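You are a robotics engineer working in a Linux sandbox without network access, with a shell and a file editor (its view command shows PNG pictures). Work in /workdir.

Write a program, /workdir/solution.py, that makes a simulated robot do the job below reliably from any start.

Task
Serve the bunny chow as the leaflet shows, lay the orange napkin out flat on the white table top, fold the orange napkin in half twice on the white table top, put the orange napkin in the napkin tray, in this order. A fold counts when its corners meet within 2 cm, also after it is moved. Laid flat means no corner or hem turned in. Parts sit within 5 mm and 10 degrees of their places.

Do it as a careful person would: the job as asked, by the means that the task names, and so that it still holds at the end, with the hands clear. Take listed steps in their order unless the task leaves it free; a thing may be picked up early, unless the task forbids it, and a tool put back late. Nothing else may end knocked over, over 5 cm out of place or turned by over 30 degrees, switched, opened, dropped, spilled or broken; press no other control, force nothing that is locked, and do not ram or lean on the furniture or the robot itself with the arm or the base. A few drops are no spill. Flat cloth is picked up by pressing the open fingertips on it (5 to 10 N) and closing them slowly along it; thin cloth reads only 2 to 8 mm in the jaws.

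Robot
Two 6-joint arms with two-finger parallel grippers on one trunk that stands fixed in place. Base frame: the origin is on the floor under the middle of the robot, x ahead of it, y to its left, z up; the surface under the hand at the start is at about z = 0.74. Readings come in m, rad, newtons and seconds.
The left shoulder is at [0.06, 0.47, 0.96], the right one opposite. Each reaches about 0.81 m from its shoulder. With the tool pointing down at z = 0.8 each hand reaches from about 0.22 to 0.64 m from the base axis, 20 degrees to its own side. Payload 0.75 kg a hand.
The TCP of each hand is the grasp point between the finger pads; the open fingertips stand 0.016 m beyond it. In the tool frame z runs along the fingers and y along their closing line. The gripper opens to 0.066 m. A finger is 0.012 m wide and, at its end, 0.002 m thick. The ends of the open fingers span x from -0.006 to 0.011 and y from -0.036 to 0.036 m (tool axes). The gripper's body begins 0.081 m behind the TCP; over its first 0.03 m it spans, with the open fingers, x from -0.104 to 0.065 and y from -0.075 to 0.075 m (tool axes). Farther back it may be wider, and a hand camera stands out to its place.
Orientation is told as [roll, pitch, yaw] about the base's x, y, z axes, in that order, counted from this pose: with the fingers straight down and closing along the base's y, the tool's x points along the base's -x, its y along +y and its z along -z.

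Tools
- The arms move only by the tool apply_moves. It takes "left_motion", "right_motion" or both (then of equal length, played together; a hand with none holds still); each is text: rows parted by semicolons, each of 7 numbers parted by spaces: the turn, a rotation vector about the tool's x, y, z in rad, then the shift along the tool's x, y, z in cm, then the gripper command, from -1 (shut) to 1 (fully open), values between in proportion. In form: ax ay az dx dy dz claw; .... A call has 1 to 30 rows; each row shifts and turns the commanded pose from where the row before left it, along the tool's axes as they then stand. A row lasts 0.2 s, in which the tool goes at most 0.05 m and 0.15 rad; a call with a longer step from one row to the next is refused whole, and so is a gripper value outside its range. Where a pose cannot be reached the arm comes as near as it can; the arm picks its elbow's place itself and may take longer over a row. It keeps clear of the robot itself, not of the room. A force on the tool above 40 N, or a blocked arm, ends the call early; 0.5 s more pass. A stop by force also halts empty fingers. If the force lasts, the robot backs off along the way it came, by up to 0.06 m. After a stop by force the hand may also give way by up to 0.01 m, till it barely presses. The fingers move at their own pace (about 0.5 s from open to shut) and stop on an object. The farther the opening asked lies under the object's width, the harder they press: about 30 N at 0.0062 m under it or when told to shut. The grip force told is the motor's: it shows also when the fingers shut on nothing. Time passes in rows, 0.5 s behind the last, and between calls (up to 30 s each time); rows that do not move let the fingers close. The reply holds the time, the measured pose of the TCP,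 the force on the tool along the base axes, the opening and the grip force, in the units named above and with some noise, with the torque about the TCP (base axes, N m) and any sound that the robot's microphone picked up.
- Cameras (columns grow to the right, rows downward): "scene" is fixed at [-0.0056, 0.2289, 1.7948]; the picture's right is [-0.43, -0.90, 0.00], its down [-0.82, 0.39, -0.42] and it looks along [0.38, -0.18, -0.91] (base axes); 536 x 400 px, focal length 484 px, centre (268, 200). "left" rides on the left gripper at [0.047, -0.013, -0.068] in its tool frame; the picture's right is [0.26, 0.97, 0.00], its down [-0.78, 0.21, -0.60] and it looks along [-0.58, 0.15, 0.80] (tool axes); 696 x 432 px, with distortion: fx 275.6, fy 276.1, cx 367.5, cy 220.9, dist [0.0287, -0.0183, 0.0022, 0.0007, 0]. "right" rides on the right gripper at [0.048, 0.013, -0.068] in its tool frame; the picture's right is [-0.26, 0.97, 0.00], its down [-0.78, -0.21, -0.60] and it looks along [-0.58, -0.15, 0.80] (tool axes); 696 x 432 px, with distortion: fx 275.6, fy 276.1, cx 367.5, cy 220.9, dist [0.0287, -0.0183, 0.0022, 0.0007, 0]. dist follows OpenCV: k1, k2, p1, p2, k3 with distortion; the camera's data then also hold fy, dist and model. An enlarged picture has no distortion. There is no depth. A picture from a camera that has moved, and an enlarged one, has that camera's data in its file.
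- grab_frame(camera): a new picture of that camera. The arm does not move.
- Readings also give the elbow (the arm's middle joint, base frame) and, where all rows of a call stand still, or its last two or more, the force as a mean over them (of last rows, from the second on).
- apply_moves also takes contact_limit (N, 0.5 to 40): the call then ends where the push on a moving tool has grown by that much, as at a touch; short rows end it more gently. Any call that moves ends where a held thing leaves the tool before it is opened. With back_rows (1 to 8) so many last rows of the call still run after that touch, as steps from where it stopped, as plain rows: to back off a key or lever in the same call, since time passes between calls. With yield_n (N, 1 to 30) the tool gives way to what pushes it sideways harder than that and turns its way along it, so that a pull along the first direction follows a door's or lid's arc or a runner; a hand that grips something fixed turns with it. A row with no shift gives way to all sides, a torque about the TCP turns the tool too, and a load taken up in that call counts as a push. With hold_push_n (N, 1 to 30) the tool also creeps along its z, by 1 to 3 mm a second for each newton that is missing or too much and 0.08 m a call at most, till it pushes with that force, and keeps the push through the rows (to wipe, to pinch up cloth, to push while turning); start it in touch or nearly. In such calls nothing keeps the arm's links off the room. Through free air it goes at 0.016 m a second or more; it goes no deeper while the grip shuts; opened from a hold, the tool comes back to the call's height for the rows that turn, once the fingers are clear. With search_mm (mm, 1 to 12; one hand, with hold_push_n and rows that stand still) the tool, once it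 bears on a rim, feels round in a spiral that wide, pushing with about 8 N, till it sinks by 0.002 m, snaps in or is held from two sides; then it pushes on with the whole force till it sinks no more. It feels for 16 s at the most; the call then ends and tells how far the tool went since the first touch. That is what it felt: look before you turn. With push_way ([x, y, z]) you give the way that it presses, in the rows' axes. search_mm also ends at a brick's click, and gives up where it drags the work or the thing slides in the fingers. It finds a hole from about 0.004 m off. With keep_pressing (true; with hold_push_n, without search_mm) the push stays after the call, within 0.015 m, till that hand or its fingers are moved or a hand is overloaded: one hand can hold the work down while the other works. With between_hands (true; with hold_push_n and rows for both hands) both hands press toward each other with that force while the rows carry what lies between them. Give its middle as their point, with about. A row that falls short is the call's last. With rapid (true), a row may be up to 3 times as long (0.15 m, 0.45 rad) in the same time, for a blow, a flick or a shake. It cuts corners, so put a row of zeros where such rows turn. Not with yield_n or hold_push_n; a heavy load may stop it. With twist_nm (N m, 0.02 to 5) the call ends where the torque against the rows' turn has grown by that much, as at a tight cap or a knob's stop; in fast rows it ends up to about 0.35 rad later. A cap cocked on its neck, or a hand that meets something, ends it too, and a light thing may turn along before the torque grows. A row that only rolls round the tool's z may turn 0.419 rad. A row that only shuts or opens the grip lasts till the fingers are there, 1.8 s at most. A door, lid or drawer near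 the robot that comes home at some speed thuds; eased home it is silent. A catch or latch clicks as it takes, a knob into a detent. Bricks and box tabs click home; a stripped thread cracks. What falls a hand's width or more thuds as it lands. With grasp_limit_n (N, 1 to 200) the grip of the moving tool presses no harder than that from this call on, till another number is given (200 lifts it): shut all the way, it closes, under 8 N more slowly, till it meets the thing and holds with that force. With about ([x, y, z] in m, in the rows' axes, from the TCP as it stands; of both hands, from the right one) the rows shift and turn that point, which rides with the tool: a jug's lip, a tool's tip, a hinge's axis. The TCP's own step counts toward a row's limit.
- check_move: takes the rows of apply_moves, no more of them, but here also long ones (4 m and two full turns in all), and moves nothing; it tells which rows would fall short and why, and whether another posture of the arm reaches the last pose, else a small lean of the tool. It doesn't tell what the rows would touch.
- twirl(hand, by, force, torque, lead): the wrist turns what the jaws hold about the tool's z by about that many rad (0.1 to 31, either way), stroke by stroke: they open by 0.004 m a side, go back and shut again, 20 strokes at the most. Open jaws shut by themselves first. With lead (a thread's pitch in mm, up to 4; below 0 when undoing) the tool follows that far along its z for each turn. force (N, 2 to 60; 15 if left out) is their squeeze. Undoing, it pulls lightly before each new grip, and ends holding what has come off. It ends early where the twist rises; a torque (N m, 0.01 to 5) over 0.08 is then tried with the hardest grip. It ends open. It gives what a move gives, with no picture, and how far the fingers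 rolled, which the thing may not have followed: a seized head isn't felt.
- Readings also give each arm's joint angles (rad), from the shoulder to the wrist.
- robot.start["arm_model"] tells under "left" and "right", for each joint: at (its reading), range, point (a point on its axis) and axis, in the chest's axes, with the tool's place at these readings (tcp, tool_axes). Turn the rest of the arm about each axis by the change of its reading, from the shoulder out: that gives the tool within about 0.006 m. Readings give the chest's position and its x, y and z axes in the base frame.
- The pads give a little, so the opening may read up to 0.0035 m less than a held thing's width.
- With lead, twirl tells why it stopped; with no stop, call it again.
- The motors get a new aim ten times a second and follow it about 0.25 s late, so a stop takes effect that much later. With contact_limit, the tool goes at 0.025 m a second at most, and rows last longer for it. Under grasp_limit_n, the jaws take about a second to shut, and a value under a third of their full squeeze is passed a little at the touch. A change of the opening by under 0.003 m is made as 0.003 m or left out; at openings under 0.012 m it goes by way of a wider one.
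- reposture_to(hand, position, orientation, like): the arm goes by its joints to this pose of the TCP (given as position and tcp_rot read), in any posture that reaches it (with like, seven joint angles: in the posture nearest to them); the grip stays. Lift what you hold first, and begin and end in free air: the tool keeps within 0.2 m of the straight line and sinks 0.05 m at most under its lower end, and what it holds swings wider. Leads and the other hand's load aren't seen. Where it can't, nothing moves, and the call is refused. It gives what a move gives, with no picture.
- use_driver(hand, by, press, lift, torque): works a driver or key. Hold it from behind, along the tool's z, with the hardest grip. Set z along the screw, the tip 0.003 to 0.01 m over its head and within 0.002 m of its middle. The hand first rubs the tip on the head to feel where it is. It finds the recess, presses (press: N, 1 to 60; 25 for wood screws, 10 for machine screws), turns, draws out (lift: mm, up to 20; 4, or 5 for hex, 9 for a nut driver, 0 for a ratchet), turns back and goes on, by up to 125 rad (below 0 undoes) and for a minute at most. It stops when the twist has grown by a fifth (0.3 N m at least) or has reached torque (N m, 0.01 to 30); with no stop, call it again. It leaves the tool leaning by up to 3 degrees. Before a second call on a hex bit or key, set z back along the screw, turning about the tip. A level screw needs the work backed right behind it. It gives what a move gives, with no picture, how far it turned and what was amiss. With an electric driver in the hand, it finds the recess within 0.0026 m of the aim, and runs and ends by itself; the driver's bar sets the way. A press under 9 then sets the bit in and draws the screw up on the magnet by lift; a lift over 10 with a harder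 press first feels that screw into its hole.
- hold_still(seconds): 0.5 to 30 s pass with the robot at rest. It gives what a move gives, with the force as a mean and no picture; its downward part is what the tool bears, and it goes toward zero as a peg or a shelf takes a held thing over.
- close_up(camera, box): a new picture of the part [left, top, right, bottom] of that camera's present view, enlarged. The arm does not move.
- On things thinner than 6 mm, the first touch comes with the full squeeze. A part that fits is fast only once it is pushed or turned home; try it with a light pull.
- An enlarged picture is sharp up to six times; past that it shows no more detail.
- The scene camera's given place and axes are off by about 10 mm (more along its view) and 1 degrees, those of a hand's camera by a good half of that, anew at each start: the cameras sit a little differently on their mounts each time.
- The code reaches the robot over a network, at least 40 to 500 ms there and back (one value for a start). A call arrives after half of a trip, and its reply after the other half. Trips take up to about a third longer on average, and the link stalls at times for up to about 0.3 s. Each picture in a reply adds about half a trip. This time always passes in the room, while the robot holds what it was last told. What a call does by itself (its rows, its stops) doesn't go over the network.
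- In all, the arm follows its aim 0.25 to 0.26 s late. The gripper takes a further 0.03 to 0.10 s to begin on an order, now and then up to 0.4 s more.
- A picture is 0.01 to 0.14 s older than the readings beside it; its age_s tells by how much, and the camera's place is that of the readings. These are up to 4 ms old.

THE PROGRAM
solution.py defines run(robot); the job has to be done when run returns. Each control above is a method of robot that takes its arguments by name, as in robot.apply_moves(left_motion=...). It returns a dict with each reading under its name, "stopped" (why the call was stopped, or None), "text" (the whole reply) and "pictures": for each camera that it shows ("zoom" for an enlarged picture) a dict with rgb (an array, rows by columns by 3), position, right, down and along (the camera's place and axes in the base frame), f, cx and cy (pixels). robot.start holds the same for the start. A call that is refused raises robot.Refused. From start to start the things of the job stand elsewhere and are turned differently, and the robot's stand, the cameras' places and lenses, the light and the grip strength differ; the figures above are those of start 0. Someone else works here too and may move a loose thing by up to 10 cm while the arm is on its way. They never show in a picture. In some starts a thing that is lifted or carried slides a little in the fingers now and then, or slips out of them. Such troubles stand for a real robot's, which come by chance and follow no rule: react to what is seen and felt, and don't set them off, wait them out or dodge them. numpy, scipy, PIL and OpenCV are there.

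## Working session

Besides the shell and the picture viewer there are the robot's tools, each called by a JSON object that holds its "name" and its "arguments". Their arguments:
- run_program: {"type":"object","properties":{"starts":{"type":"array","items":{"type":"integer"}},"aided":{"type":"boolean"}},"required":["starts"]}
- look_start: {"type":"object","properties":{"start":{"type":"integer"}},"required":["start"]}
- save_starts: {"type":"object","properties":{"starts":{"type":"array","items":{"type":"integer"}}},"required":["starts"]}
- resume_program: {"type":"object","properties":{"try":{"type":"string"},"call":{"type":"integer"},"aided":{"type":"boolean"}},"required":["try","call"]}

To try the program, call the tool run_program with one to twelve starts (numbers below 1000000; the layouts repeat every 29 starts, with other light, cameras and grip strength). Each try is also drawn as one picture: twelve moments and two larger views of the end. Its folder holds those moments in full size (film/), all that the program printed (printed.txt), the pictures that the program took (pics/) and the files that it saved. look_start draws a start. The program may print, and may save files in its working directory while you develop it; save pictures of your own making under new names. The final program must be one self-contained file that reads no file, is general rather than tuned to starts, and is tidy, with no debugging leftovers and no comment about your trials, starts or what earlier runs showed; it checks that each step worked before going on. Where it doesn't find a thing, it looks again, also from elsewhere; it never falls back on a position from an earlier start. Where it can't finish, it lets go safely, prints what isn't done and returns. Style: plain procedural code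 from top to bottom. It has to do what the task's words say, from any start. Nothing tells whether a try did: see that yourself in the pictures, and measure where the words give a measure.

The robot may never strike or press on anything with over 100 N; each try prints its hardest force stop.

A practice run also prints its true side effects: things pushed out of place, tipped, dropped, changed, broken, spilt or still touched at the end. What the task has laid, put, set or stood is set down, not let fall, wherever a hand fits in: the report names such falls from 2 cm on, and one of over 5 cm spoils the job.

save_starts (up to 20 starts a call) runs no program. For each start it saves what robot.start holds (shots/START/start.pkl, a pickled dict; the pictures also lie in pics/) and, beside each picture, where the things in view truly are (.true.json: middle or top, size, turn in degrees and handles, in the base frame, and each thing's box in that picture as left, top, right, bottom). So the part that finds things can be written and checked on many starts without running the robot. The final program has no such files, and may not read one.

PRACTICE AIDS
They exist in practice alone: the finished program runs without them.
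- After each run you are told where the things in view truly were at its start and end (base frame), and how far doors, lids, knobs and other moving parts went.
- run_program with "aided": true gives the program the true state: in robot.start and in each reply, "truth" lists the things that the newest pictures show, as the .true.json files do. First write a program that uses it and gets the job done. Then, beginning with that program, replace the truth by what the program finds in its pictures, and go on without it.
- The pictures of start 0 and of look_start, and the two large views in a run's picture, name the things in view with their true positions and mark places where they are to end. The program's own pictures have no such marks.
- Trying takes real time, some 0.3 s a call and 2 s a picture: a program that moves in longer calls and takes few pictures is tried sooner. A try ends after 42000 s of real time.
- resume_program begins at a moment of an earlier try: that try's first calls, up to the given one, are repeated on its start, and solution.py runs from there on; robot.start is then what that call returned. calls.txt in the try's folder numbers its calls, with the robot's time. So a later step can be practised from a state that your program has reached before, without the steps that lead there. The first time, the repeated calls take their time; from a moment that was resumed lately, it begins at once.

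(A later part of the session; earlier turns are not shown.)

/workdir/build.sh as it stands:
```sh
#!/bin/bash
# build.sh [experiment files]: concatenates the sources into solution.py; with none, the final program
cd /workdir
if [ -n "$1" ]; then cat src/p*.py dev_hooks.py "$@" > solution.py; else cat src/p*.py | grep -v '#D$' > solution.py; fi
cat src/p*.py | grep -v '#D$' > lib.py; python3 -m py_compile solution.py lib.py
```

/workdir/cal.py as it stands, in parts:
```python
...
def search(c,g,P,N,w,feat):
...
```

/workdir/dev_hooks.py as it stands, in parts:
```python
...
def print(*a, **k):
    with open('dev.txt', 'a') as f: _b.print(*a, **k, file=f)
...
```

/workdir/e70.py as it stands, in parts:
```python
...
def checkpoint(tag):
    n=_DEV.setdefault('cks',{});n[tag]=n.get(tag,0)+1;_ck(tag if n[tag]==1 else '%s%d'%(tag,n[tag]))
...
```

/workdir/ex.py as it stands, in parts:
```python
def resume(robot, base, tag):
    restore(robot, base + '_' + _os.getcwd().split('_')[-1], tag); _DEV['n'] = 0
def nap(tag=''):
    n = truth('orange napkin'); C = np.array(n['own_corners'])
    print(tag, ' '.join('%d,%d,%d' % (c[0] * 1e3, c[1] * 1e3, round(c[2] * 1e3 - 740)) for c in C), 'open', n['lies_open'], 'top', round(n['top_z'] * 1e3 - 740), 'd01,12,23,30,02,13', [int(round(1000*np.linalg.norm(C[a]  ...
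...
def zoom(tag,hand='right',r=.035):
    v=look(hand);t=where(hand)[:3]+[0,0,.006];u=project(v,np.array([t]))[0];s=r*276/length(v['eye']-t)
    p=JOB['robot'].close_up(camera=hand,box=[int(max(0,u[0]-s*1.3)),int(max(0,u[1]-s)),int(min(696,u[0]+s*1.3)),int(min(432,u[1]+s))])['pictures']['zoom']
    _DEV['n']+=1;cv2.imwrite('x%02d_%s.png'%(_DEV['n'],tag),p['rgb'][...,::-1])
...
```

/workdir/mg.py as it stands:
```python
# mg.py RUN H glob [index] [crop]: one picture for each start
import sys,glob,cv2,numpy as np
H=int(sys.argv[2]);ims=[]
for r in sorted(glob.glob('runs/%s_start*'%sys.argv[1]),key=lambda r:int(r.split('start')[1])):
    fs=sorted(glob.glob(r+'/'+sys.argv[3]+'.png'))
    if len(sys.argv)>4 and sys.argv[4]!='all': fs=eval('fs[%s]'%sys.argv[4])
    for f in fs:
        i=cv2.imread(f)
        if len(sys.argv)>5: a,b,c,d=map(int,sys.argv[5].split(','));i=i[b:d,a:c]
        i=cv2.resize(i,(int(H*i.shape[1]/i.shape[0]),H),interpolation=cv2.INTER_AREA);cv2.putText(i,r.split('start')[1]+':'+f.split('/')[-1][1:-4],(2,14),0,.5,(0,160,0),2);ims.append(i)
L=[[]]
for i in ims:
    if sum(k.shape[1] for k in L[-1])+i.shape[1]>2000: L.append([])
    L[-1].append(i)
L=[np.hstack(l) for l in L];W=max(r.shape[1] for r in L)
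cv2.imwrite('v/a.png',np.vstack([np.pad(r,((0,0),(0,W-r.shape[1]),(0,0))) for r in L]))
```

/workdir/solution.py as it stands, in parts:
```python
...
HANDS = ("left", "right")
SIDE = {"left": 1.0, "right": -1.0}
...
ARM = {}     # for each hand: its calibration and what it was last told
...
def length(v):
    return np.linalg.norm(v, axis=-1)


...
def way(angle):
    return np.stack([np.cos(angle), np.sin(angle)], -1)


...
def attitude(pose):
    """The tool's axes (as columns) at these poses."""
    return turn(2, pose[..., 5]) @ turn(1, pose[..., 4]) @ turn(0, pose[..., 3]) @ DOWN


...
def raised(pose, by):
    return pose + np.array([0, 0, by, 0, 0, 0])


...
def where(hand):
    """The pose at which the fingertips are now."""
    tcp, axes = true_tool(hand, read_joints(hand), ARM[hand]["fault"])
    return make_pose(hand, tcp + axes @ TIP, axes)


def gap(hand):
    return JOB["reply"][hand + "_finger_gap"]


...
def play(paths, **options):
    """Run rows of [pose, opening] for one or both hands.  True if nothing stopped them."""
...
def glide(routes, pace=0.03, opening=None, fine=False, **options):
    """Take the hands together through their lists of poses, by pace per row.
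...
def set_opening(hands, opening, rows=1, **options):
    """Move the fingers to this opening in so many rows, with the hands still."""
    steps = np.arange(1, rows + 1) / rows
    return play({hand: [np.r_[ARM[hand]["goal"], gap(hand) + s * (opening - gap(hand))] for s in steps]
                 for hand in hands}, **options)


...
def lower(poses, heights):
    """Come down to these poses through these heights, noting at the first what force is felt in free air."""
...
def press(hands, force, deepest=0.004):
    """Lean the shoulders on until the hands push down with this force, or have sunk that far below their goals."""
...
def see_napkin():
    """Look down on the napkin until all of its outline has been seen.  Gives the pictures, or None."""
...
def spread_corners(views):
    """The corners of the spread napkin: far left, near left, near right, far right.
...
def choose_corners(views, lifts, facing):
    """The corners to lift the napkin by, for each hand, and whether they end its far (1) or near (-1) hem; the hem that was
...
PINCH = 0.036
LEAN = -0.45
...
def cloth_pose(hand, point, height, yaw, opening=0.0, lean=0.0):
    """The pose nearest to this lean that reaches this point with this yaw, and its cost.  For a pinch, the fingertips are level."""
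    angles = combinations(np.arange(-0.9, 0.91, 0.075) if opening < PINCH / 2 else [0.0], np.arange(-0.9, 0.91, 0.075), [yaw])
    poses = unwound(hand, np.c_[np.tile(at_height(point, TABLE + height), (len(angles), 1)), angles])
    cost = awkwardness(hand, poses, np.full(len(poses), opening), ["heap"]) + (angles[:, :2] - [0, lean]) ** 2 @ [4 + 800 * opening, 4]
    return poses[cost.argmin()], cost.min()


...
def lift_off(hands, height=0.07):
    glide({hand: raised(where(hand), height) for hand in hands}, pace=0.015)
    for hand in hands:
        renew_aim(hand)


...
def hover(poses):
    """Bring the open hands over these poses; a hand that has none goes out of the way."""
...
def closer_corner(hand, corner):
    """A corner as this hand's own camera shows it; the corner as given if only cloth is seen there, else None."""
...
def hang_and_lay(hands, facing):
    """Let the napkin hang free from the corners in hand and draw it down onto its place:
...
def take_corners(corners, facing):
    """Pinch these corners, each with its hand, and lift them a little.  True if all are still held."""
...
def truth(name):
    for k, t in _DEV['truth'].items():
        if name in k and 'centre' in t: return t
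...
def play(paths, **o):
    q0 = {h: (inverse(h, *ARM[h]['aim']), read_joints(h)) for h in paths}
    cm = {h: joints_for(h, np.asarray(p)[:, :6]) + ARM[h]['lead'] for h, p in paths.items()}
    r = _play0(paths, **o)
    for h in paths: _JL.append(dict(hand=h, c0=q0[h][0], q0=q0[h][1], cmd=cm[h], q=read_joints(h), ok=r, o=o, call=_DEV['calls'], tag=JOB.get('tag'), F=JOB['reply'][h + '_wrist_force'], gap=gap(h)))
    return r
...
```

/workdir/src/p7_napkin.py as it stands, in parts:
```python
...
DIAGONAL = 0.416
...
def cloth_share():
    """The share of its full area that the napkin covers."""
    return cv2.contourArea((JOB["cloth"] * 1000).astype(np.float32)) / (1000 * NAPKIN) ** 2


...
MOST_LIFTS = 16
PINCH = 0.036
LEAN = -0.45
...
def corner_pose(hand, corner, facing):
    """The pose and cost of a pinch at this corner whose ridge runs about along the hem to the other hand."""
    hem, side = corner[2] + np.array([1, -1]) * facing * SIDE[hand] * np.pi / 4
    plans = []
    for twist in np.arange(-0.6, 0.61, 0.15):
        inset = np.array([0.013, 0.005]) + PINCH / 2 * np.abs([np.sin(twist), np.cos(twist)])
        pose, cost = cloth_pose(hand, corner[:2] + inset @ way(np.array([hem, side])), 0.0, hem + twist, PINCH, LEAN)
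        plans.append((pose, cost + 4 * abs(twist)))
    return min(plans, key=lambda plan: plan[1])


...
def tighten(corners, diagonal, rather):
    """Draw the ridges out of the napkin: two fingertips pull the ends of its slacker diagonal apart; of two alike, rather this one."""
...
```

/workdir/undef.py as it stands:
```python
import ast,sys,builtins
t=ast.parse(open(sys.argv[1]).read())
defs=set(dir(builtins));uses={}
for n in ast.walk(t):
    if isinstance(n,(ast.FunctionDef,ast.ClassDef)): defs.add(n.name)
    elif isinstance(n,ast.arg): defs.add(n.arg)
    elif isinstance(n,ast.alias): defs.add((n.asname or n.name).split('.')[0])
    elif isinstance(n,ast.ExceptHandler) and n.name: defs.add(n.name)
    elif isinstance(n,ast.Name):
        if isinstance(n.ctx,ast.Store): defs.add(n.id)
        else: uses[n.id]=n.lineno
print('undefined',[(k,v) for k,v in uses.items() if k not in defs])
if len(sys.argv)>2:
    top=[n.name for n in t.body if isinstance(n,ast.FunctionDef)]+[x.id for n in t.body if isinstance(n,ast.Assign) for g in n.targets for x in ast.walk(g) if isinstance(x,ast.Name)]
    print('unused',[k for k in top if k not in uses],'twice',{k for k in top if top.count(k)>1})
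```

View /workdir/v/a.png

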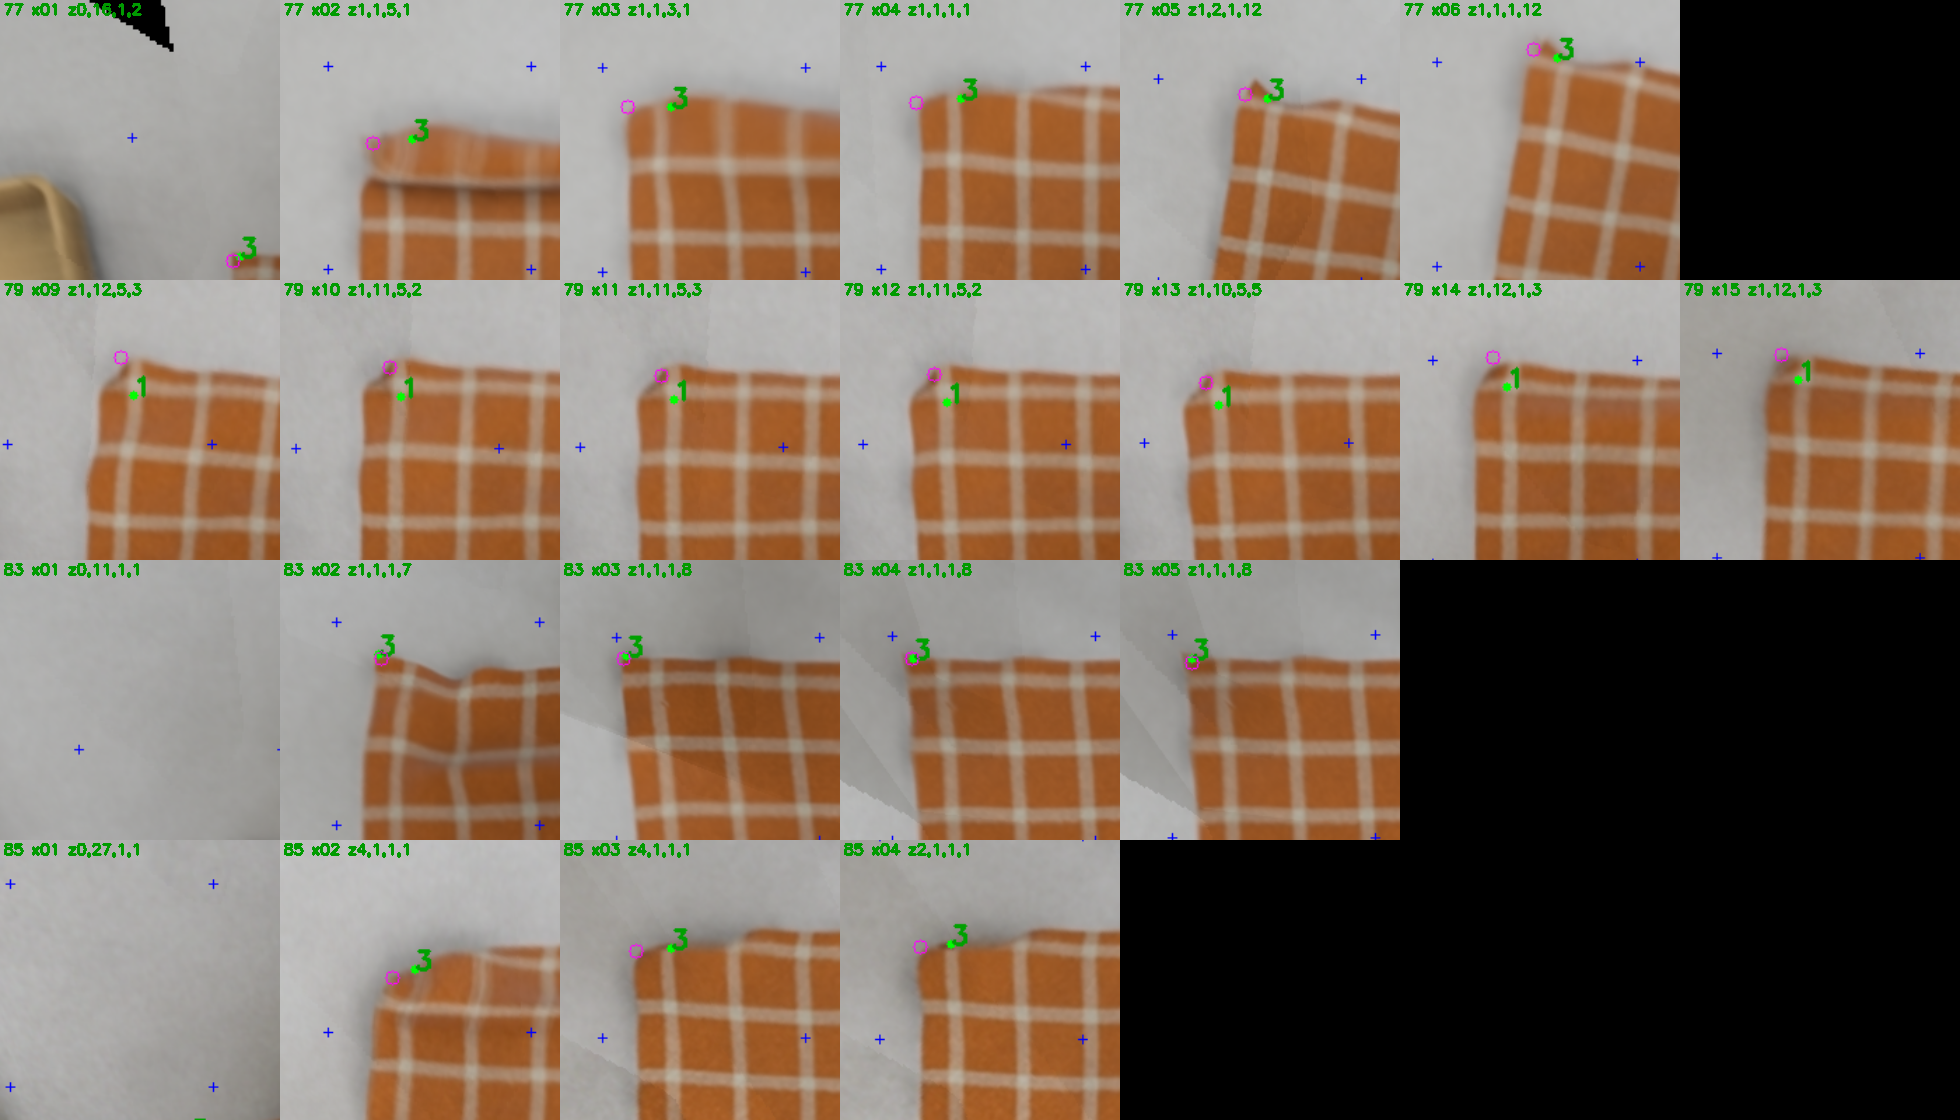

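```bash
cd /workdir; cat > t71.py <<'E'
import glob,re,sys,numpy as np
for r in sorted(sum((glob.glob('runs/%s_start*'%k) for k in sys.argv[1:]),[])):
    try: T=open(r+'/dev.txt').read()
    except: continue
    parts=T.split('FOLD 1')
    for b,nx in zip(parts[:-1],parts[1:]):
        L=[l for l in b.split('\n') if l.startswith('LAY')]
        if not L or 'span' not in b: continue
        l=L[-1];C=np.array([list(map(int,m)) for m in re.findall(r' (\d+),(-?\d+),(-?\d+) ',l.replace(' ','  '))][:4])
        m=C.mean(0);o=[np.argmax((C-m)[:,:2]@d) for d in ([1,1],[-1,1],[-1,-1],[1,-1])];C=C[o]
        sp=re.findall(r'span (\S{1,5})\S* \[(.*)\]',b);pf=re.findall(r'pair (-?1)',b)
        print(r[5:].replace('_start','/'),'n',len(sp),'f',''.join('F' if p=='1' else 'N' for p in pf)[-3:],'id',o[0],l[10:15],re.search(r'\[.*?\]',l)[0],'z',C[:,2],'sd',[int(np.linalg.norm((C[i]-C[(i+1)%4])[:2])) for i in range(4)],re.search(r'top \d+',l)[0],sp[-1][0],sp[-1][1].replace('0.00',''),(re.findall(r'off (.*)\|',nx)+[''])[0])
E
python3 t71.py 174 178 179 182 | cut -c1-170
```

```text
174/54 n 2 f  id 3 0.922 [0.83 0.91 0.98 0.49] z [9 1 1 1] sd [287, 295, 284, 290] top 9 0.259 19, 17 2>1: 3,4,0 3>0: 0,10,10 
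174/55 n 1 f  id 3 0.939 [0.37 0.86 0.97 0.69] z [2 1 1 1] sd [286, 290, 290, 293] top 9 0.268 15, 18 2>1: 2,-6,0 3>0: 1,-5,2 
174/56 n 3 f  id 3 0.939 [0.95 0.88 0.88 0.6 ] z [2 1 2 1] sd [290, 293, 293, 294] top 7 0.270 22, 15 2>1: 1,-3,1 3>0: -2,-5,2 
174/57 n 1 f  id 3 0.941 [0.59 0.97 0.95 0.32] z [1 1 1 3] sd [290, 294, 293, 292] top 10 0.259 22, 2 2>1: 0,-4,0 3>0: -1,0,0 
174/58 n 1 f  id 3 0.947 [0.69 0.9  0.91 0.42] z [1 1 1 1] sd [291, 293, 287, 296] top 8 0.266 18, 21 2>1: 5,-1,1 3>0: -4,-2,1 
174/60 n 1 f  id 3 0.955 [0.89 0.89 0.93 0.8 ] z [3 1 1 3] sd [289, 292, 288, 294] top 10 0.258 2, 17 2>1: 2,2,5 3>0: -2,3,2 
174/62 n 1 f  id 3 0.960 [0.83 0.94 0.98 0.58] z [2 2 1 1] sd [292, 293, 290, 296] top 7 0.275 15, 23 2>1: 1,-1,1 3>0: -2,2,2 
174/63 n 1 f  id 3 0.942 [0.82 0.92 0.93 0.51] z [8 1 2 1] sd [290, 290, 291, 287] top 10 0.238 17, 24 2>1: -5,-3,0 3>0: -2,3,7 
174/64 n 1 f  id 3 0.946 [0.48 0.93 0.98 0.68] z [14  1  1  1] sd [285, 295, 279, 287] top 15 0.255 18, 21 
174/65 n 1 f  id 3 0.950 [0.41 0.89 0.95 0.62] z [1 1 1 1] sd [279, 291, 292, 281] top 7 0.243 18, 18 2>1: 2,-5,2 3>0: 0,-1,0 
178/42 n 2 f FN id 3 0.952 [0.47 0.77 0.98 0.89] z [1 1 1 1] sd [288, 293, 290, 296] top 9 0.267 18, 16 
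178/42 n 2 f FF id 0 0.943 [0.76 0.95 0.98 0.59] z [3 1 1 1] sd [294, 295, 264, 288] top 14 0.209 22, 18 
178/54 n 1 f F id 3 0.948 [0.94 0.87 0.99 0.77] z [5 1 1 3] sd [290, 294, 287, 294] top 8 0.238 17, 17 2>1: 0,2,2 3>0: 1,4,5 
178/55 n 1 f F id 3 0.965 [0.9  0.79 0.96 0.66] z [3 1 1 1] sd [292, 293, 292, 296] top 8 0.261 22, 15 2>1: 4,4,1 3>0: -4,2,3 
178/56 n 1 f F id 3 0.935 [0.87 0.93 0.93 0.74] z [4 5 2 1] sd [282, 287, 289, 288] top 9 0.274 19, 19 2>1: -16,20,2 3>0: 0,5,5 
178/56 n 5 f FFF id 3 0.953 [0.87 0.94 0.48 0.87] z [ 6  1 15  3] sd [292, 290, 281, 295] top 15 0.266 19, 19 2>1: -1,-5,4 3>0: 1,-2,6 
178/61 n 1 f F id 3 0.958 [0.85 0.91 0.99 0.72] z [4 1 1 6] sd [291, 293, 289, 295] top 10 0.255 19, 15 2>1: 3,2,5 3>0: -5,1,5 
178/61 n 6 f FFN id 1 0.933 [0.7  0.64 0.94 0.65] z [1 1 1 8] sd [280, 294, 293, 287] top 14 0.256 19, 17 2>3: -6,1,3 1>0: -9,6,-2 
178/64 n 1 f FF id 3 0.942 [0.84 0.94 0.98 0.62] z [1 1 1 1] sd [285, 294, 285, 295] top 10 0.256 18, 21 2>1: 1,2,0 3>0: -2,3,2 
178/66 n 1 f F id 3 0.949 [0.6  0.9  0.98 0.75] z [1 1 1 1] sd [283, 292, 292, 280] top 12 0.266 22, 2 2>1: 1,-5,1 3>0: 3,-2,10 
178/66 n 4 f NFF id 2 0.953 [0.54 0.68 0.95 0.5 ] z [1 1 6 1] sd [288, 293, 285, 277] top 13 0.274 22, 2 1>0: -3,-11,10 2>3: -2,0,2 
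178/67 n 1 f F id 3 0.940 [0.92 0.74 0.98 0.5 ] z [1 1 1 1] sd [293, 292, 281, 295] top 10 0.267 16, 2 2>1: 2,6,0 3>0: -2,4,2 
178/68 n 1 f FF id 3 0.953 [0.37 0.86 0.97 0.5 ] z [10  1  2  1] sd [283, 290, 292, 289] top 10 0.270 17, 2 2>1: -2,-7,0 3>0: 2,0,10 
178/70 n 1 f F id 3 0.947 [0.58 0.91 0.97 0.56] z [1 1 1 1] sd [292, 293, 291, 295] top 6 0.280 17, 2 2>1: -2,1,0 3>0: -2,2,1 
179/59 n 1 f F id 3 0.955 [0.85 0.93 0.92 0.68] z [4 3 1 1] sd [295, 295, 287, 295] top 11 0.257 18, 2 2>1: 1,0,0 3>0: -1,4,1 
179/64 n 2 f FFN id 3 0.984 [0.71 0.72 0.77 0.61] z [1 1 2 1] sd [289, 296, 294, 293] top 6 0.263 21, 18 2>1: 0,-1,0 3>0: -3,4,-1 
179/66 n 1 f F id 3 0.953 [0.84 0.92 0.93 0.61] z [1 1 1 1] sd [292, 291, 289, 291] top 7 0.271 22, 2 2>1: 3,0,1 3>0: -3,4,0 
179/69 n 1 f F id 3 0.962 [0.77 0.85 0.91 0.64] z [1 1 1 1] sd [290, 293, 289, 297] top 7 0.248 19, 19 2>1: 2,-1,1 3>0: -4,-3,0 
179/70 n 2 f FN id 3 0.943 [0.47 0.87 0.96 0.61] z [4 1 2 1] sd [284, 293, 292, 283] top 9 0.264 14, 2 2>1: -1,0,0 3>0: -2,13,3 
179/71 n 1 f F id 3 0.953 [0.82 0.96 0.93 0.58] z [2 1 1 1] sd [295, 295, 289, 294] top 11 0.273 19, 19 2>1: 0,0,1 3>0: -3,5,2 
179/72 n 1 f F id 3 0.940 [0.86 0.94 0.97 0.65] z [1 1 1 1] sd [293, 293, 284, 293] top 8 0.268 22, 2 2>1: -3,4,0 3>0: -3,5,1 
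179/73 n 1 f F id 3 0.949 [0.89 0.94 0.96 0.56] z [2 2 1 2] sd [293, 295, 289, 299] top 10 0.271 18, 2 
179/74 n 2 f FFN id 3 0.951 [0.74 0.75 0.91 0.74] z [1 1 1 1] sd [286, 291, 290, 296] top 7 0.219 2, 16 2>1: -2,-3,0 3>0: -6,-3,-2 
179/75 n 1 f FF id 3 0.962 [0.8  0.94 0.99 0.59] z [1 1 1 1] sd [295, 295, 282, 297] top 9 0.259 16, 19 2>1: 3,3,0 3>0: -4,3,2 
179/76 n 1 f F id 3 0.947 [0.91 0.92 0.95 0.54] z [2 1 1 1] sd [288, 291, 288, 292] top 6 0.268 17, 23 2>1: 0,-3,1 3>0: -4,0,3 
182/77 n 1 f F id 3 0.954 [0.63 0.96 0.97 0.64] z [1 1 1 1] sd [287, 295, 277, 279] top 13 0.262 2, 2 
182/78 n 1 f F id 3 0.920 [0.98 0.39 0.97 0.78] z [2 1 1 1] sd [293, 292, 277, 296] top 12 0.259 2, 2 2>1: 3,10,0 3>0: -1,9,1 
182/79 n 4 f FNF id 1 0.955 [0.32 0.94 0.87 0.61] z [12  1  3  1] sd [283, 294, 286, 285] top 12 0.259 19, 19 2>3: 4,-2,2 1>0: 9,9,11 
182/80 n 1 f F id 3 0.930 [0.73 0.95 0.99 0.77] z [1 1 2 1] sd [292, 295, 291, 280] top 14 0.232 21, 18 2>1: 2,-2,1 3>0: -2,0,0 
182/81 n 1 f F id 3 0.954 [0.82 0.87 0.97 0.6 ] z [2 1 1 1] sd [291, 293, 288, 294] top 8 0.264 22, 24 2>1: 3,-1,1 3>0: -2,0,2 
182/82 n 1 f F id 3 0.948 [0.8  0.83 0.99 0.66] z [1 1 1 1] sd [288, 291, 291, 297] top 8 0.262 18, 2 2>1: 4,2,0 3>0: -2,1,2 
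182/83 n 1 f F id 3 0.916 [0.86 0.93 0.94 0.46] z [8 1 1 1] sd [292, 290, 294, 294] top 12 0.245 23, 23 2>1: 1,3,0 3>0: -2,2,5 
182/84 n 1 f F id 3 0.943 [0.87 0.89 0.91 0.44] z [6 1 1 1] sd [286, 290, 285, 292] top 13 0.262 15, 2 2>1: 4,0,0 3>0: -1,3,5 
182/85 n 1 f F id 3 0.957 [0.66 0.88 0.91 0.73] z [1 2 1 1] sd [286, 296, 293, 281] top 12 0.263 19, 2 2>1: 2,-1,1 3>0: 1,8,10 
182/87 n 2 f FNF id 3 0.943 [0.61 0.93 0.93 0.74] z [5 1 1 1] sd [293, 296, 289, 291] top 6 0.266 16, 19 2>1: 4,0,0 3>0: -5,6,2 
182/88 n 1 f F id 3 0.956 [0.89 0.94 0.93 0.69] z [2 3 1 1] sd [292, 292, 289, 295] top 8 0.260 19, 19 2>1: 1,1,0 3>0: -2,3,1 
```

```bash
cd /workdir; grep checkpoint runs/182_start85/dev.txt runs/182_start77/dev.txt | grep room; cat > e74.py <<'E'
def cz(tag):
    C=np.array(truth('orange napkin')['own_corners'])
    print('  ',tag,*[(attitude(where(h)).T@(C[length(C-where(h)[:3]).argmin()]-where(h)[:3])*1e3).round() for h in HANDS],[gap(h) for h in HANDS])
    for h in HANDS: zoom(tag+h[0],h,.04)
_sh=shut;_ht=hang_taut
def shut(h):
    r=_sh(h);cz('shut');return r
def hang_taut(*a):
    cz('up');r=_ht(*a);cz('taut');return r
def smooth_down(poses, shift=(0.0, 0.0)):
    lower(poses, [0.014, 0.003])
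    press(poses, 4.0, 0.012);cz('down')
    steps = np.linspace(0.3, 1, 8)[:, None]
    play({hand: np.r_[ARM[hand]["goal"], 0.0] + steps * np.r_[shift, 0, 0, 0, 0, PINCH + 0.01] for hand in poses});cz('open')
    glide({hand: raised(where(hand), .025) for hand in poses}, pace=0.015);cz('off')
    lift_off(poses,.045)
def run(robot):
    resume(robot,'182','room')
    views=see_napkin();corners,facing=choose_corners(views,0,1)
    if take_corners(corners,facing): hang_and_lay(list(corners),facing)
    nap('END')
E
./build.sh ex.py e70.py e74.py && python3 undef.py solution.py
```

```text
runs/182_start85/dev.txt:checkpoint room call 254 time 344.9
runs/182_start77/dev.txt:checkpoint room call 268 time 327.8
undefined []
```

{"name": "resume_program", "arguments": {"try": "182_start85", "call": 254, "aided": true}}

```text
start 85: the program ran to its end; ended at 431 s after 77 calls; force stops 1, the hardest at 46 N; side effects: none; picture: runs/187_start85/film.png
truly, at the start (base frame, m): serving board middle [0.277, -0.242, 0.748], turned -4.0 degrees; curry-filled loaf middle [0.487, -0.217, 0.77], turned 123.0 degrees; bread plug middle [0.509, -0.446, 0.752], turned -103.0 degrees; sambal spoon middle [0.379, -0.064, 0.746], turned -22.0 degrees; carrot sambal dish middle [0.319, -0.546, 0.756], turned 45.0 degrees; chutney dish middle [0.412, -0.399, 0.756], turned 138.0 degrees; raita dish middle [0.326, -0.409, 0.756], turned 163.0 degrees; orange napkin middle [0.408, 0.132, 0.759], its own corners [[0.385, 0.148, 0.74], [0.348, 0.087, 0.767], [0.454, 0.004, 0.741], [0.475, 0.211, 0.741]], 30% lying open; white table top top [0.456, -0.01, 0.74], turned -90.0 degrees; tray top [0.362, 0.382, 0.745], turned -80.0 degrees; leaflet middle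 [0.662, -0.172, 0.873], turned -91.0 degrees; napkin tray middle [0.362, 0.382, 0.754], turned -80.0 degrees
truly, at the end (base frame, m): serving board middle [0.299, -0.239, 0.748], turned -2.0 degrees; curry-filled loaf middle [0.237, -0.237, 0.779], turned -2.0 degrees; bread plug middle [0.236, -0.235, 0.812], turned 178.0 degrees; sambal spoon middle [0.34, -0.297, 0.755], turned -2.0 degrees; carrot sambal dish middle [0.313, -0.191, 0.765], turned 40.0 degrees; chutney dish middle [0.376, -0.193, 0.765], turned 135.0 degrees; raita dish middle [0.342, -0.245, 0.765], turned -65.0 degrees; orange napkin middle [0.405, 0.038, 0.741], its own corners [[0.266, 0.189, 0.744], [0.258, -0.1, 0.741], [0.529, -0.118, 0.741], [0.54, 0.175, 0.741]], 94% lying open; white table top top [0.456, -0.01, 0.74], turned -90.0 degrees; tray top [0.362, 0.382, 0.745], turned -80.0 degrees; leaflet middle [0.662, -0.172, 0.873], turned -91.0 degrees; napkin tray middle [0.362, 0.382, 0.754], turned -80.0 degrees
```

```bash
cd /workdir; cat runs/187_start85/dev.txt | cut -c1-200; python3 mg.py 187 250 'x*' all
```

```text
   found [[0.48, 0.21, 4.08, 0.9], [0.46, 0.01, 1.6, 0.89], [0.33, 0.11, 0.64, 0.65], [0.36, 0.07, 0.8, 0.39], [0.32, 0.15, 0.16, 0.37], [0.34, 0.2, 5.36, 0.37]]
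   corner left [0.    0.002 0.    0.048]
   corner right [ 0.004 -0.004  0.     0.061]
   take {'left': array([ 0.4564,  0.1954,  0.74  ,  0.    , -0.45  , -1.4178]), 'right': array([ 0.4513,  0.027 ,  0.74  ,  0.    , -0.525 ,  0.8146])}
   touch [ 0 -1  3] 7N 36 [2 3 6] 6N 36 loose [12, 12] gap [(0.0036, 4), (0.0036, 4)] 0 [3, 6]
   shut [14.  3. -4.] [15.  3. -2.] [0.0036, 0.0036]
   tested [0.0017, 0.002]
   up [ 6. 13. 10.] [15.  4. -1.] [0.0017, 0.002]
   taut [ 4. 13.  6.] [10.  3.  0.] [0.0015, 0.002]
   span 0.27303820527450007 [0.0015, 0.002]
 270,170,57 245,-89,55 264,-118,305 278,169,303 open 0.1 top 319 d01,12,23,30,02,13 [260, 252, 287, 246, 380, 359]
 262,181,5 258,-105,1 494,-115,13 510,168,10 open 0.85 top 26 d01,12,23,30,02,13 [286, 237, 283, 248, 376, 372]
   down [ 6. 13.  3.] [11.  3.  0.] [0.0015, 0.002]
   open [ 8.  8. -1.] [19.  2. -2.] [0.0457, 0.0462]
   off [ 5. 23.  4.] [15. -3.  2.] [0.0456, 0.0462]
END 266,189,4 258,-100,1 529,-118,1 540,175,1 open 0.94 top 12 d01,12,23,30,02,13 [289, 272, 293, 274, 404, 394]
```

View /workdir/v/a.png

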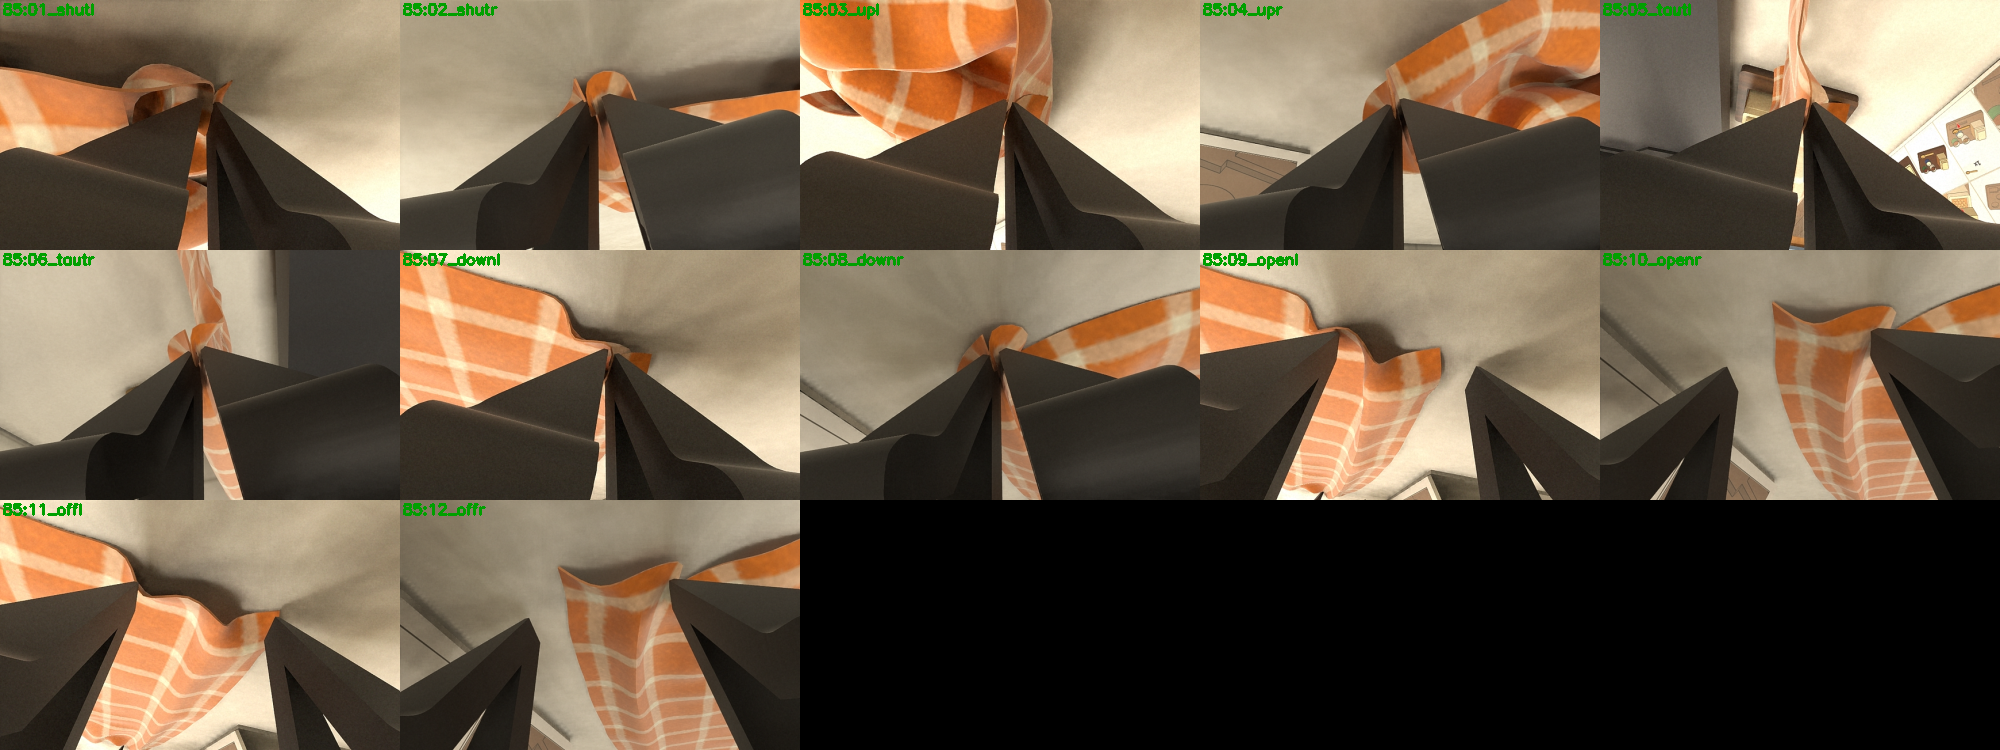

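```bash
cd /workdir; cat > e74.py <<'E'
def cz(tag):
    nap(tag)
    for h in HANDS: zoom(tag+h[0],h,.04)
def far_poses(corners,inset,aside,yaw=0):
    return {h:cloth_pose(h,c[:2]+np.array([aside,inset])@way(c[2]+np.array([1,-1])*SIDE[h]*np.pi/4),0.,c[2]+SIDE[h]*np.pi/4,0,LEAN)[0] for h,c in zip(HANDS,corners[[0,3]])}
def run(robot):
    resume(robot,'182','room')
    views=see_napkin();corners,facing=choose_corners(views,0,1)
    if take_corners(corners,facing): hang_and_lay(list(corners),facing)
    nap('LAID');checkpoint('laid')
    for k in range(3):
        corners=spread_corners(see_napkin());print(corners)
        P=far_poses(corners,[.008,.02,.035][k],.012);hover(P)
        for h,i in zip(HANDS,(0,3)): corners[i]=closer_corner(h,corners[i])
        P=far_poses(corners,[.008,.02,.035][k],.012)
        glide({h:raised(p,.04) for h,p in P.items()},pace=.015,opening=0.)
        if not k: cz('before')
        lower(P,[.022,.012,.004]);press(P,8,.012);nap('pressed')
        if k==2:
            Q=far_poses(corners,-.01,-.012)
            glide({h:raised(p,.003) for h,p in Q.items()},pace=.01,fine=True)
        glide({h:raised(where(h),.03) for h in P},pace=.015);set_opening(HANDS,.05);cz('after%d'%k)
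        lift_off(P,.04)
E
./build.sh ex.py e70.py e74.py && python3 undef.py solution.py
```

```text
undefined []
```

{"name": "resume_program", "arguments": {"try": "182_start85", "call": 254, "aided": true}}

```text
start 85: the program ran to its end; ended at 564 s after 143 calls; force stops 0; side effects: none; picture: runs/188_start85/film.png
truly, at the start (base frame, m): serving board middle [0.277, -0.242, 0.748], turned -4.0 degrees; curry-filled loaf middle [0.487, -0.217, 0.77], turned 123.0 degrees; bread plug middle [0.509, -0.446, 0.752], turned -103.0 degrees; sambal spoon middle [0.379, -0.064, 0.746], turned -22.0 degrees; carrot sambal dish middle [0.319, -0.546, 0.756], turned 45.0 degrees; chutney dish middle [0.412, -0.399, 0.756], turned 138.0 degrees; raita dish middle [0.326, -0.409, 0.756], turned 163.0 degrees; orange napkin middle [0.408, 0.132, 0.759], its own corners [[0.385, 0.148, 0.74], [0.348, 0.087, 0.767], [0.454, 0.004, 0.741], [0.475, 0.211, 0.741]], 30% lying open; white table top top [0.456, -0.01, 0.74], turned -90.0 degrees; tray top [0.362, 0.382, 0.745], turned -80.0 degrees; leaflet middle [0.662, -0.172, 0.873], turned -91.0 degrees; napkin tray middle [0.362, 0.382, 0.754], turned -80.0 degrees
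truly, at the end (base frame, m): serving board middle [0.299, -0.239, 0.748], turned -2.0 degrees; curry-filled loaf middle [0.237, -0.237, 0.779], turned -2.0 degrees; bread plug middle [0.236, -0.235, 0.812], turned 178.0 degrees; sambal spoon middle [0.34, -0.297, 0.755], turned -2.0 degrees; carrot sambal dish middle [0.313, -0.191, 0.765], turned 40.0 degrees; chutney dish middle [0.376, -0.193, 0.765], turned 135.0 degrees; raita dish middle [0.342, -0.245, 0.765], turned -65.0 degrees; orange napkin middle [0.448, 0.033, 0.742], its own corners [[0.316, 0.189, 0.741], [0.296, -0.095, 0.742], [0.567, -0.126, 0.741], [0.571, 0.166, 0.741]], 90% lying open; white table top top [0.456, -0.01, 0.74], turned -90.0 degrees; tray top [0.362, 0.382, 0.745], turned -80.0 degrees; leaflet middle [0.662, -0.172, 0.873], turned -91.0 degrees; napkin tray middle [0.362, 0.382, 0.754], turned -80.0 degrees
```

```bash
cd /workdir; cat runs/188_start85/dev.txt | grep "open\|span\|check" | cut -c1-200; python3 mg.py 188 250 'x*' all
```

```text
   span 0.2697715063931431 [0.0019, 0.0019]
 285,169,57 240,-91,54 262,-120,305 269,174,295 open 0.08 top 316 d01,12,23,30,02,13 [264, 254, 294, 239, 382, 359]
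 265,183,1 255,-102,2 494,-118,13 501,172,3 open 0.81 top 26 d01,12,23,30,02,13 [285, 240, 290, 236, 378, 368]
LAID 280,193,1 261,-96,2 527,-119,1 525,169,1 open 0.88 top 21 d01,12,23,30,02,13 [290, 267, 288, 246, 398, 374]
checkpoint laid call 299 time 422.7
before 280,193,1 261,-96,2 527,-119,1 525,169,1 open 0.88 top 21 d01,12,23,30,02,13 [290, 267, 288, 246, 398, 374]
pressed 280,193,1 261,-96,2 528,-118,1 529,168,0 open 0.88 top 22 d01,12,23,30,02,13 [290, 268, 286, 250, 398, 376]
after0 280,193,1 261,-96,2 498,-119,1 501,171,1 open 0.83 top 26 d01,12,23,30,02,13 [290, 238, 290, 222, 381, 359]
pressed 280,193,1 261,-96,2 539,-117,8 529,172,1 open 0.89 top 16 d01,12,23,30,02,13 [290, 279, 289, 250, 404, 379]
after1 280,193,1 261,-96,2 543,-116,1 533,171,1 open 0.9 top 17 d01,12,23,30,02,13 [290, 283, 287, 254, 406, 381]
pressed 280,193,1 261,-96,2 546,-115,3 537,171,1 open 0.9 top 17 d01,12,23,30,02,13 [290, 286, 286, 258, 407, 384]
after2 316,189,1 296,-95,2 568,-126,1 571,166,1 open 0.9 top 14 d01,12,23,30,02,13 [285, 274, 292, 256, 403, 379]
```

View /workdir/v/a.png

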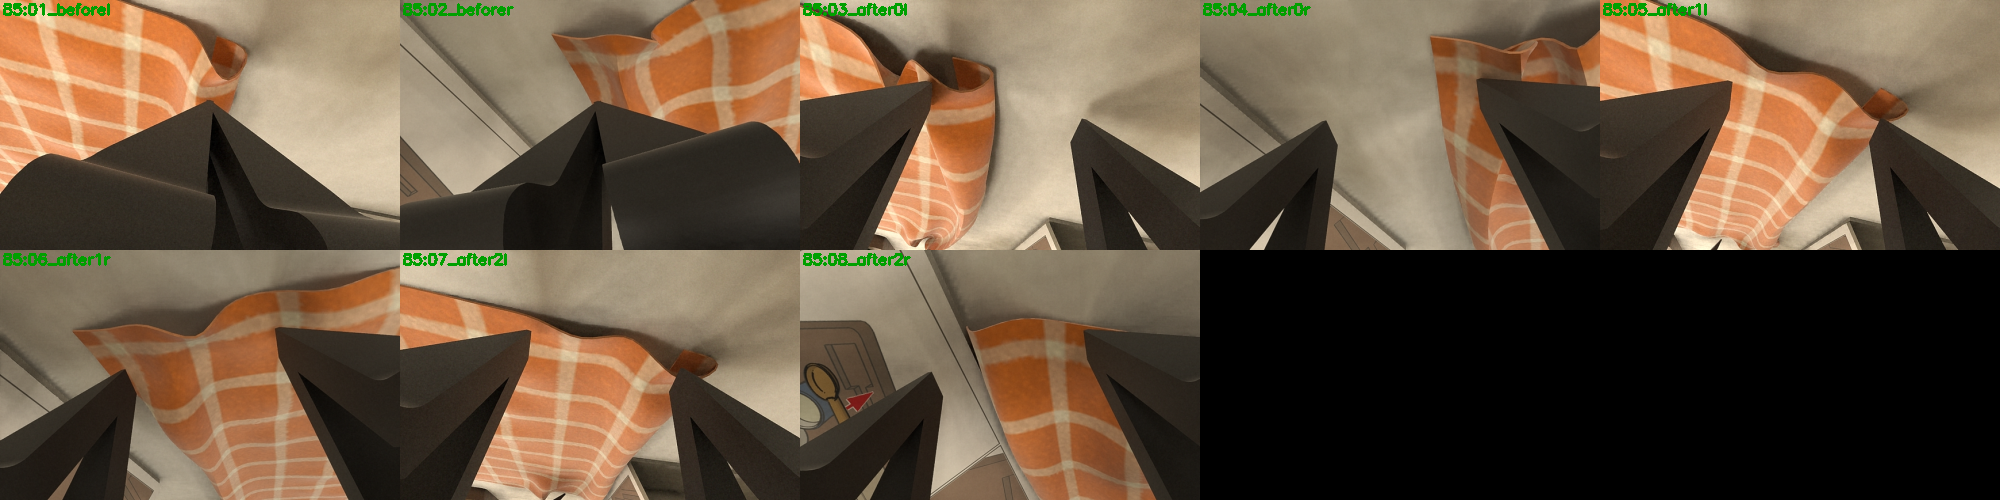

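```bash
cd /workdir; sed -i 's/inset = np.array(\[0.013, 0.005\])/inset = np.array(INSET)/; s/^PINCH = 0.036/PINCH = 0.036\nINSET = (0.03, 0.005)/' src/p7_napkin.py; cat > e74.py <<'E'
def cz(tag,pic=False):
    C=np.array(truth('orange napkin')['own_corners'])
    print('  ',tag,*[(attitude(where(h)).T@(C[length(C-where(h)[:3]).argmin()]-where(h)[:3])*1e3).round() for h in HANDS],[gap(h) for h in HANDS])
    for h in HANDS*pic: zoom(tag+h[0],h,.05)
_sh=shut;_ht=hang_taut
def shut(h):
    r=_sh(h);cz('shut');return r
def hang_taut(*a):
    cz('up');r=_ht(*a);cz('taut');return r
def smooth_down(poses, shift=(0.0, 0.0)):
    lower(poses, [0.014, 0.003])
    press(poses, 4.0, 0.012);cz('down')
    steps = np.linspace(0.3, 1, 8)[:, None]
    play({hand: np.r_[ARM[hand]["goal"], 0.0] + steps * np.r_[shift, 0, 0, 0, 0, PINCH + 0.01] for hand in poses});cz('open')
    glide({hand: raised(where(hand), .025) for hand in poses}, pace=0.015);cz('off',True)
    lift_off(poses,.045)
def run(robot):
    resume(robot,'182','room')
    views=see_napkin();corners,facing=choose_corners(views,0,1)
    for k in range(4):
        if take_corners(corners,facing): hang_and_lay(list(corners),facing)
        nap('LAID')
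        for j in range(2): tighten(spread_corners(see_napkin()),DIAGONAL,j);nap('T')
        Q=spread_corners(see_napkin());print('Q',Q[:,3].round(2),cloth_share());facing=-facing;corners=dict(zip(HANDS,Q[[0,3] if facing>0 else [1,2]]))
E
./build.sh ex.py e70.py e74.py && python3 undef.py solution.py
```

```text
undefined []
```

{"name": "resume_program", "arguments": {"try": "182_start85", "call": 254, "aided": true}}

```text
start 85: the program ran to its end; ended at 970 s after 352 calls; force stops 0; side effects: none; picture: runs/189_start85/film.png
truly, at the start (base frame, m): serving board middle [0.277, -0.242, 0.748], turned -4.0 degrees; curry-filled loaf middle [0.487, -0.217, 0.77], turned 123.0 degrees; bread plug middle [0.509, -0.446, 0.752], turned -103.0 degrees; sambal spoon middle [0.379, -0.064, 0.746], turned -22.0 degrees; carrot sambal dish middle [0.319, -0.546, 0.756], turned 45.0 degrees; chutney dish middle [0.412, -0.399, 0.756], turned 138.0 degrees; raita dish middle [0.326, -0.409, 0.756], turned 163.0 degrees; orange napkin middle [0.408, 0.132, 0.759], its own corners [[0.385, 0.148, 0.74], [0.348, 0.087, 0.767], [0.454, 0.004, 0.741], [0.475, 0.211, 0.741]], 30% lying open; white table top top [0.456, -0.01, 0.74], turned -90.0 degrees; tray top [0.362, 0.382, 0.745], turned -80.0 degrees; leaflet middle [0.662, -0.172, 0.873], turned -91.0 degrees; napkin tray middle [0.362, 0.382, 0.754], turned -80.0 degrees
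truly, at the end (base frame, m): serving board middle [0.299, -0.239, 0.748], turned -2.0 degrees; curry-filled loaf middle [0.237, -0.237, 0.779], turned -2.0 degrees; bread plug middle [0.236, -0.235, 0.812], turned 178.0 degrees; sambal spoon middle [0.34, -0.297, 0.755], turned -2.0 degrees; carrot sambal dish middle [0.313, -0.191, 0.765], turned 40.0 degrees; chutney dish middle [0.376, -0.193, 0.765], turned 135.0 degrees; raita dish middle [0.342, -0.245, 0.765], turned -65.0 degrees; orange napkin middle [0.35, 0.028, 0.741], its own corners [[0.196, 0.168, 0.741], [0.212, -0.126, 0.741], [0.503, -0.109, 0.741], [0.482, 0.186, 0.741]], 98% lying open; white table top top [0.456, -0.01, 0.74], turned -90.0 degrees; tray top [0.362, 0.382, 0.745], turned -80.0 degrees; leaflet middle [0.662, -0.172, 0.873], turned -91.0 degrees
```

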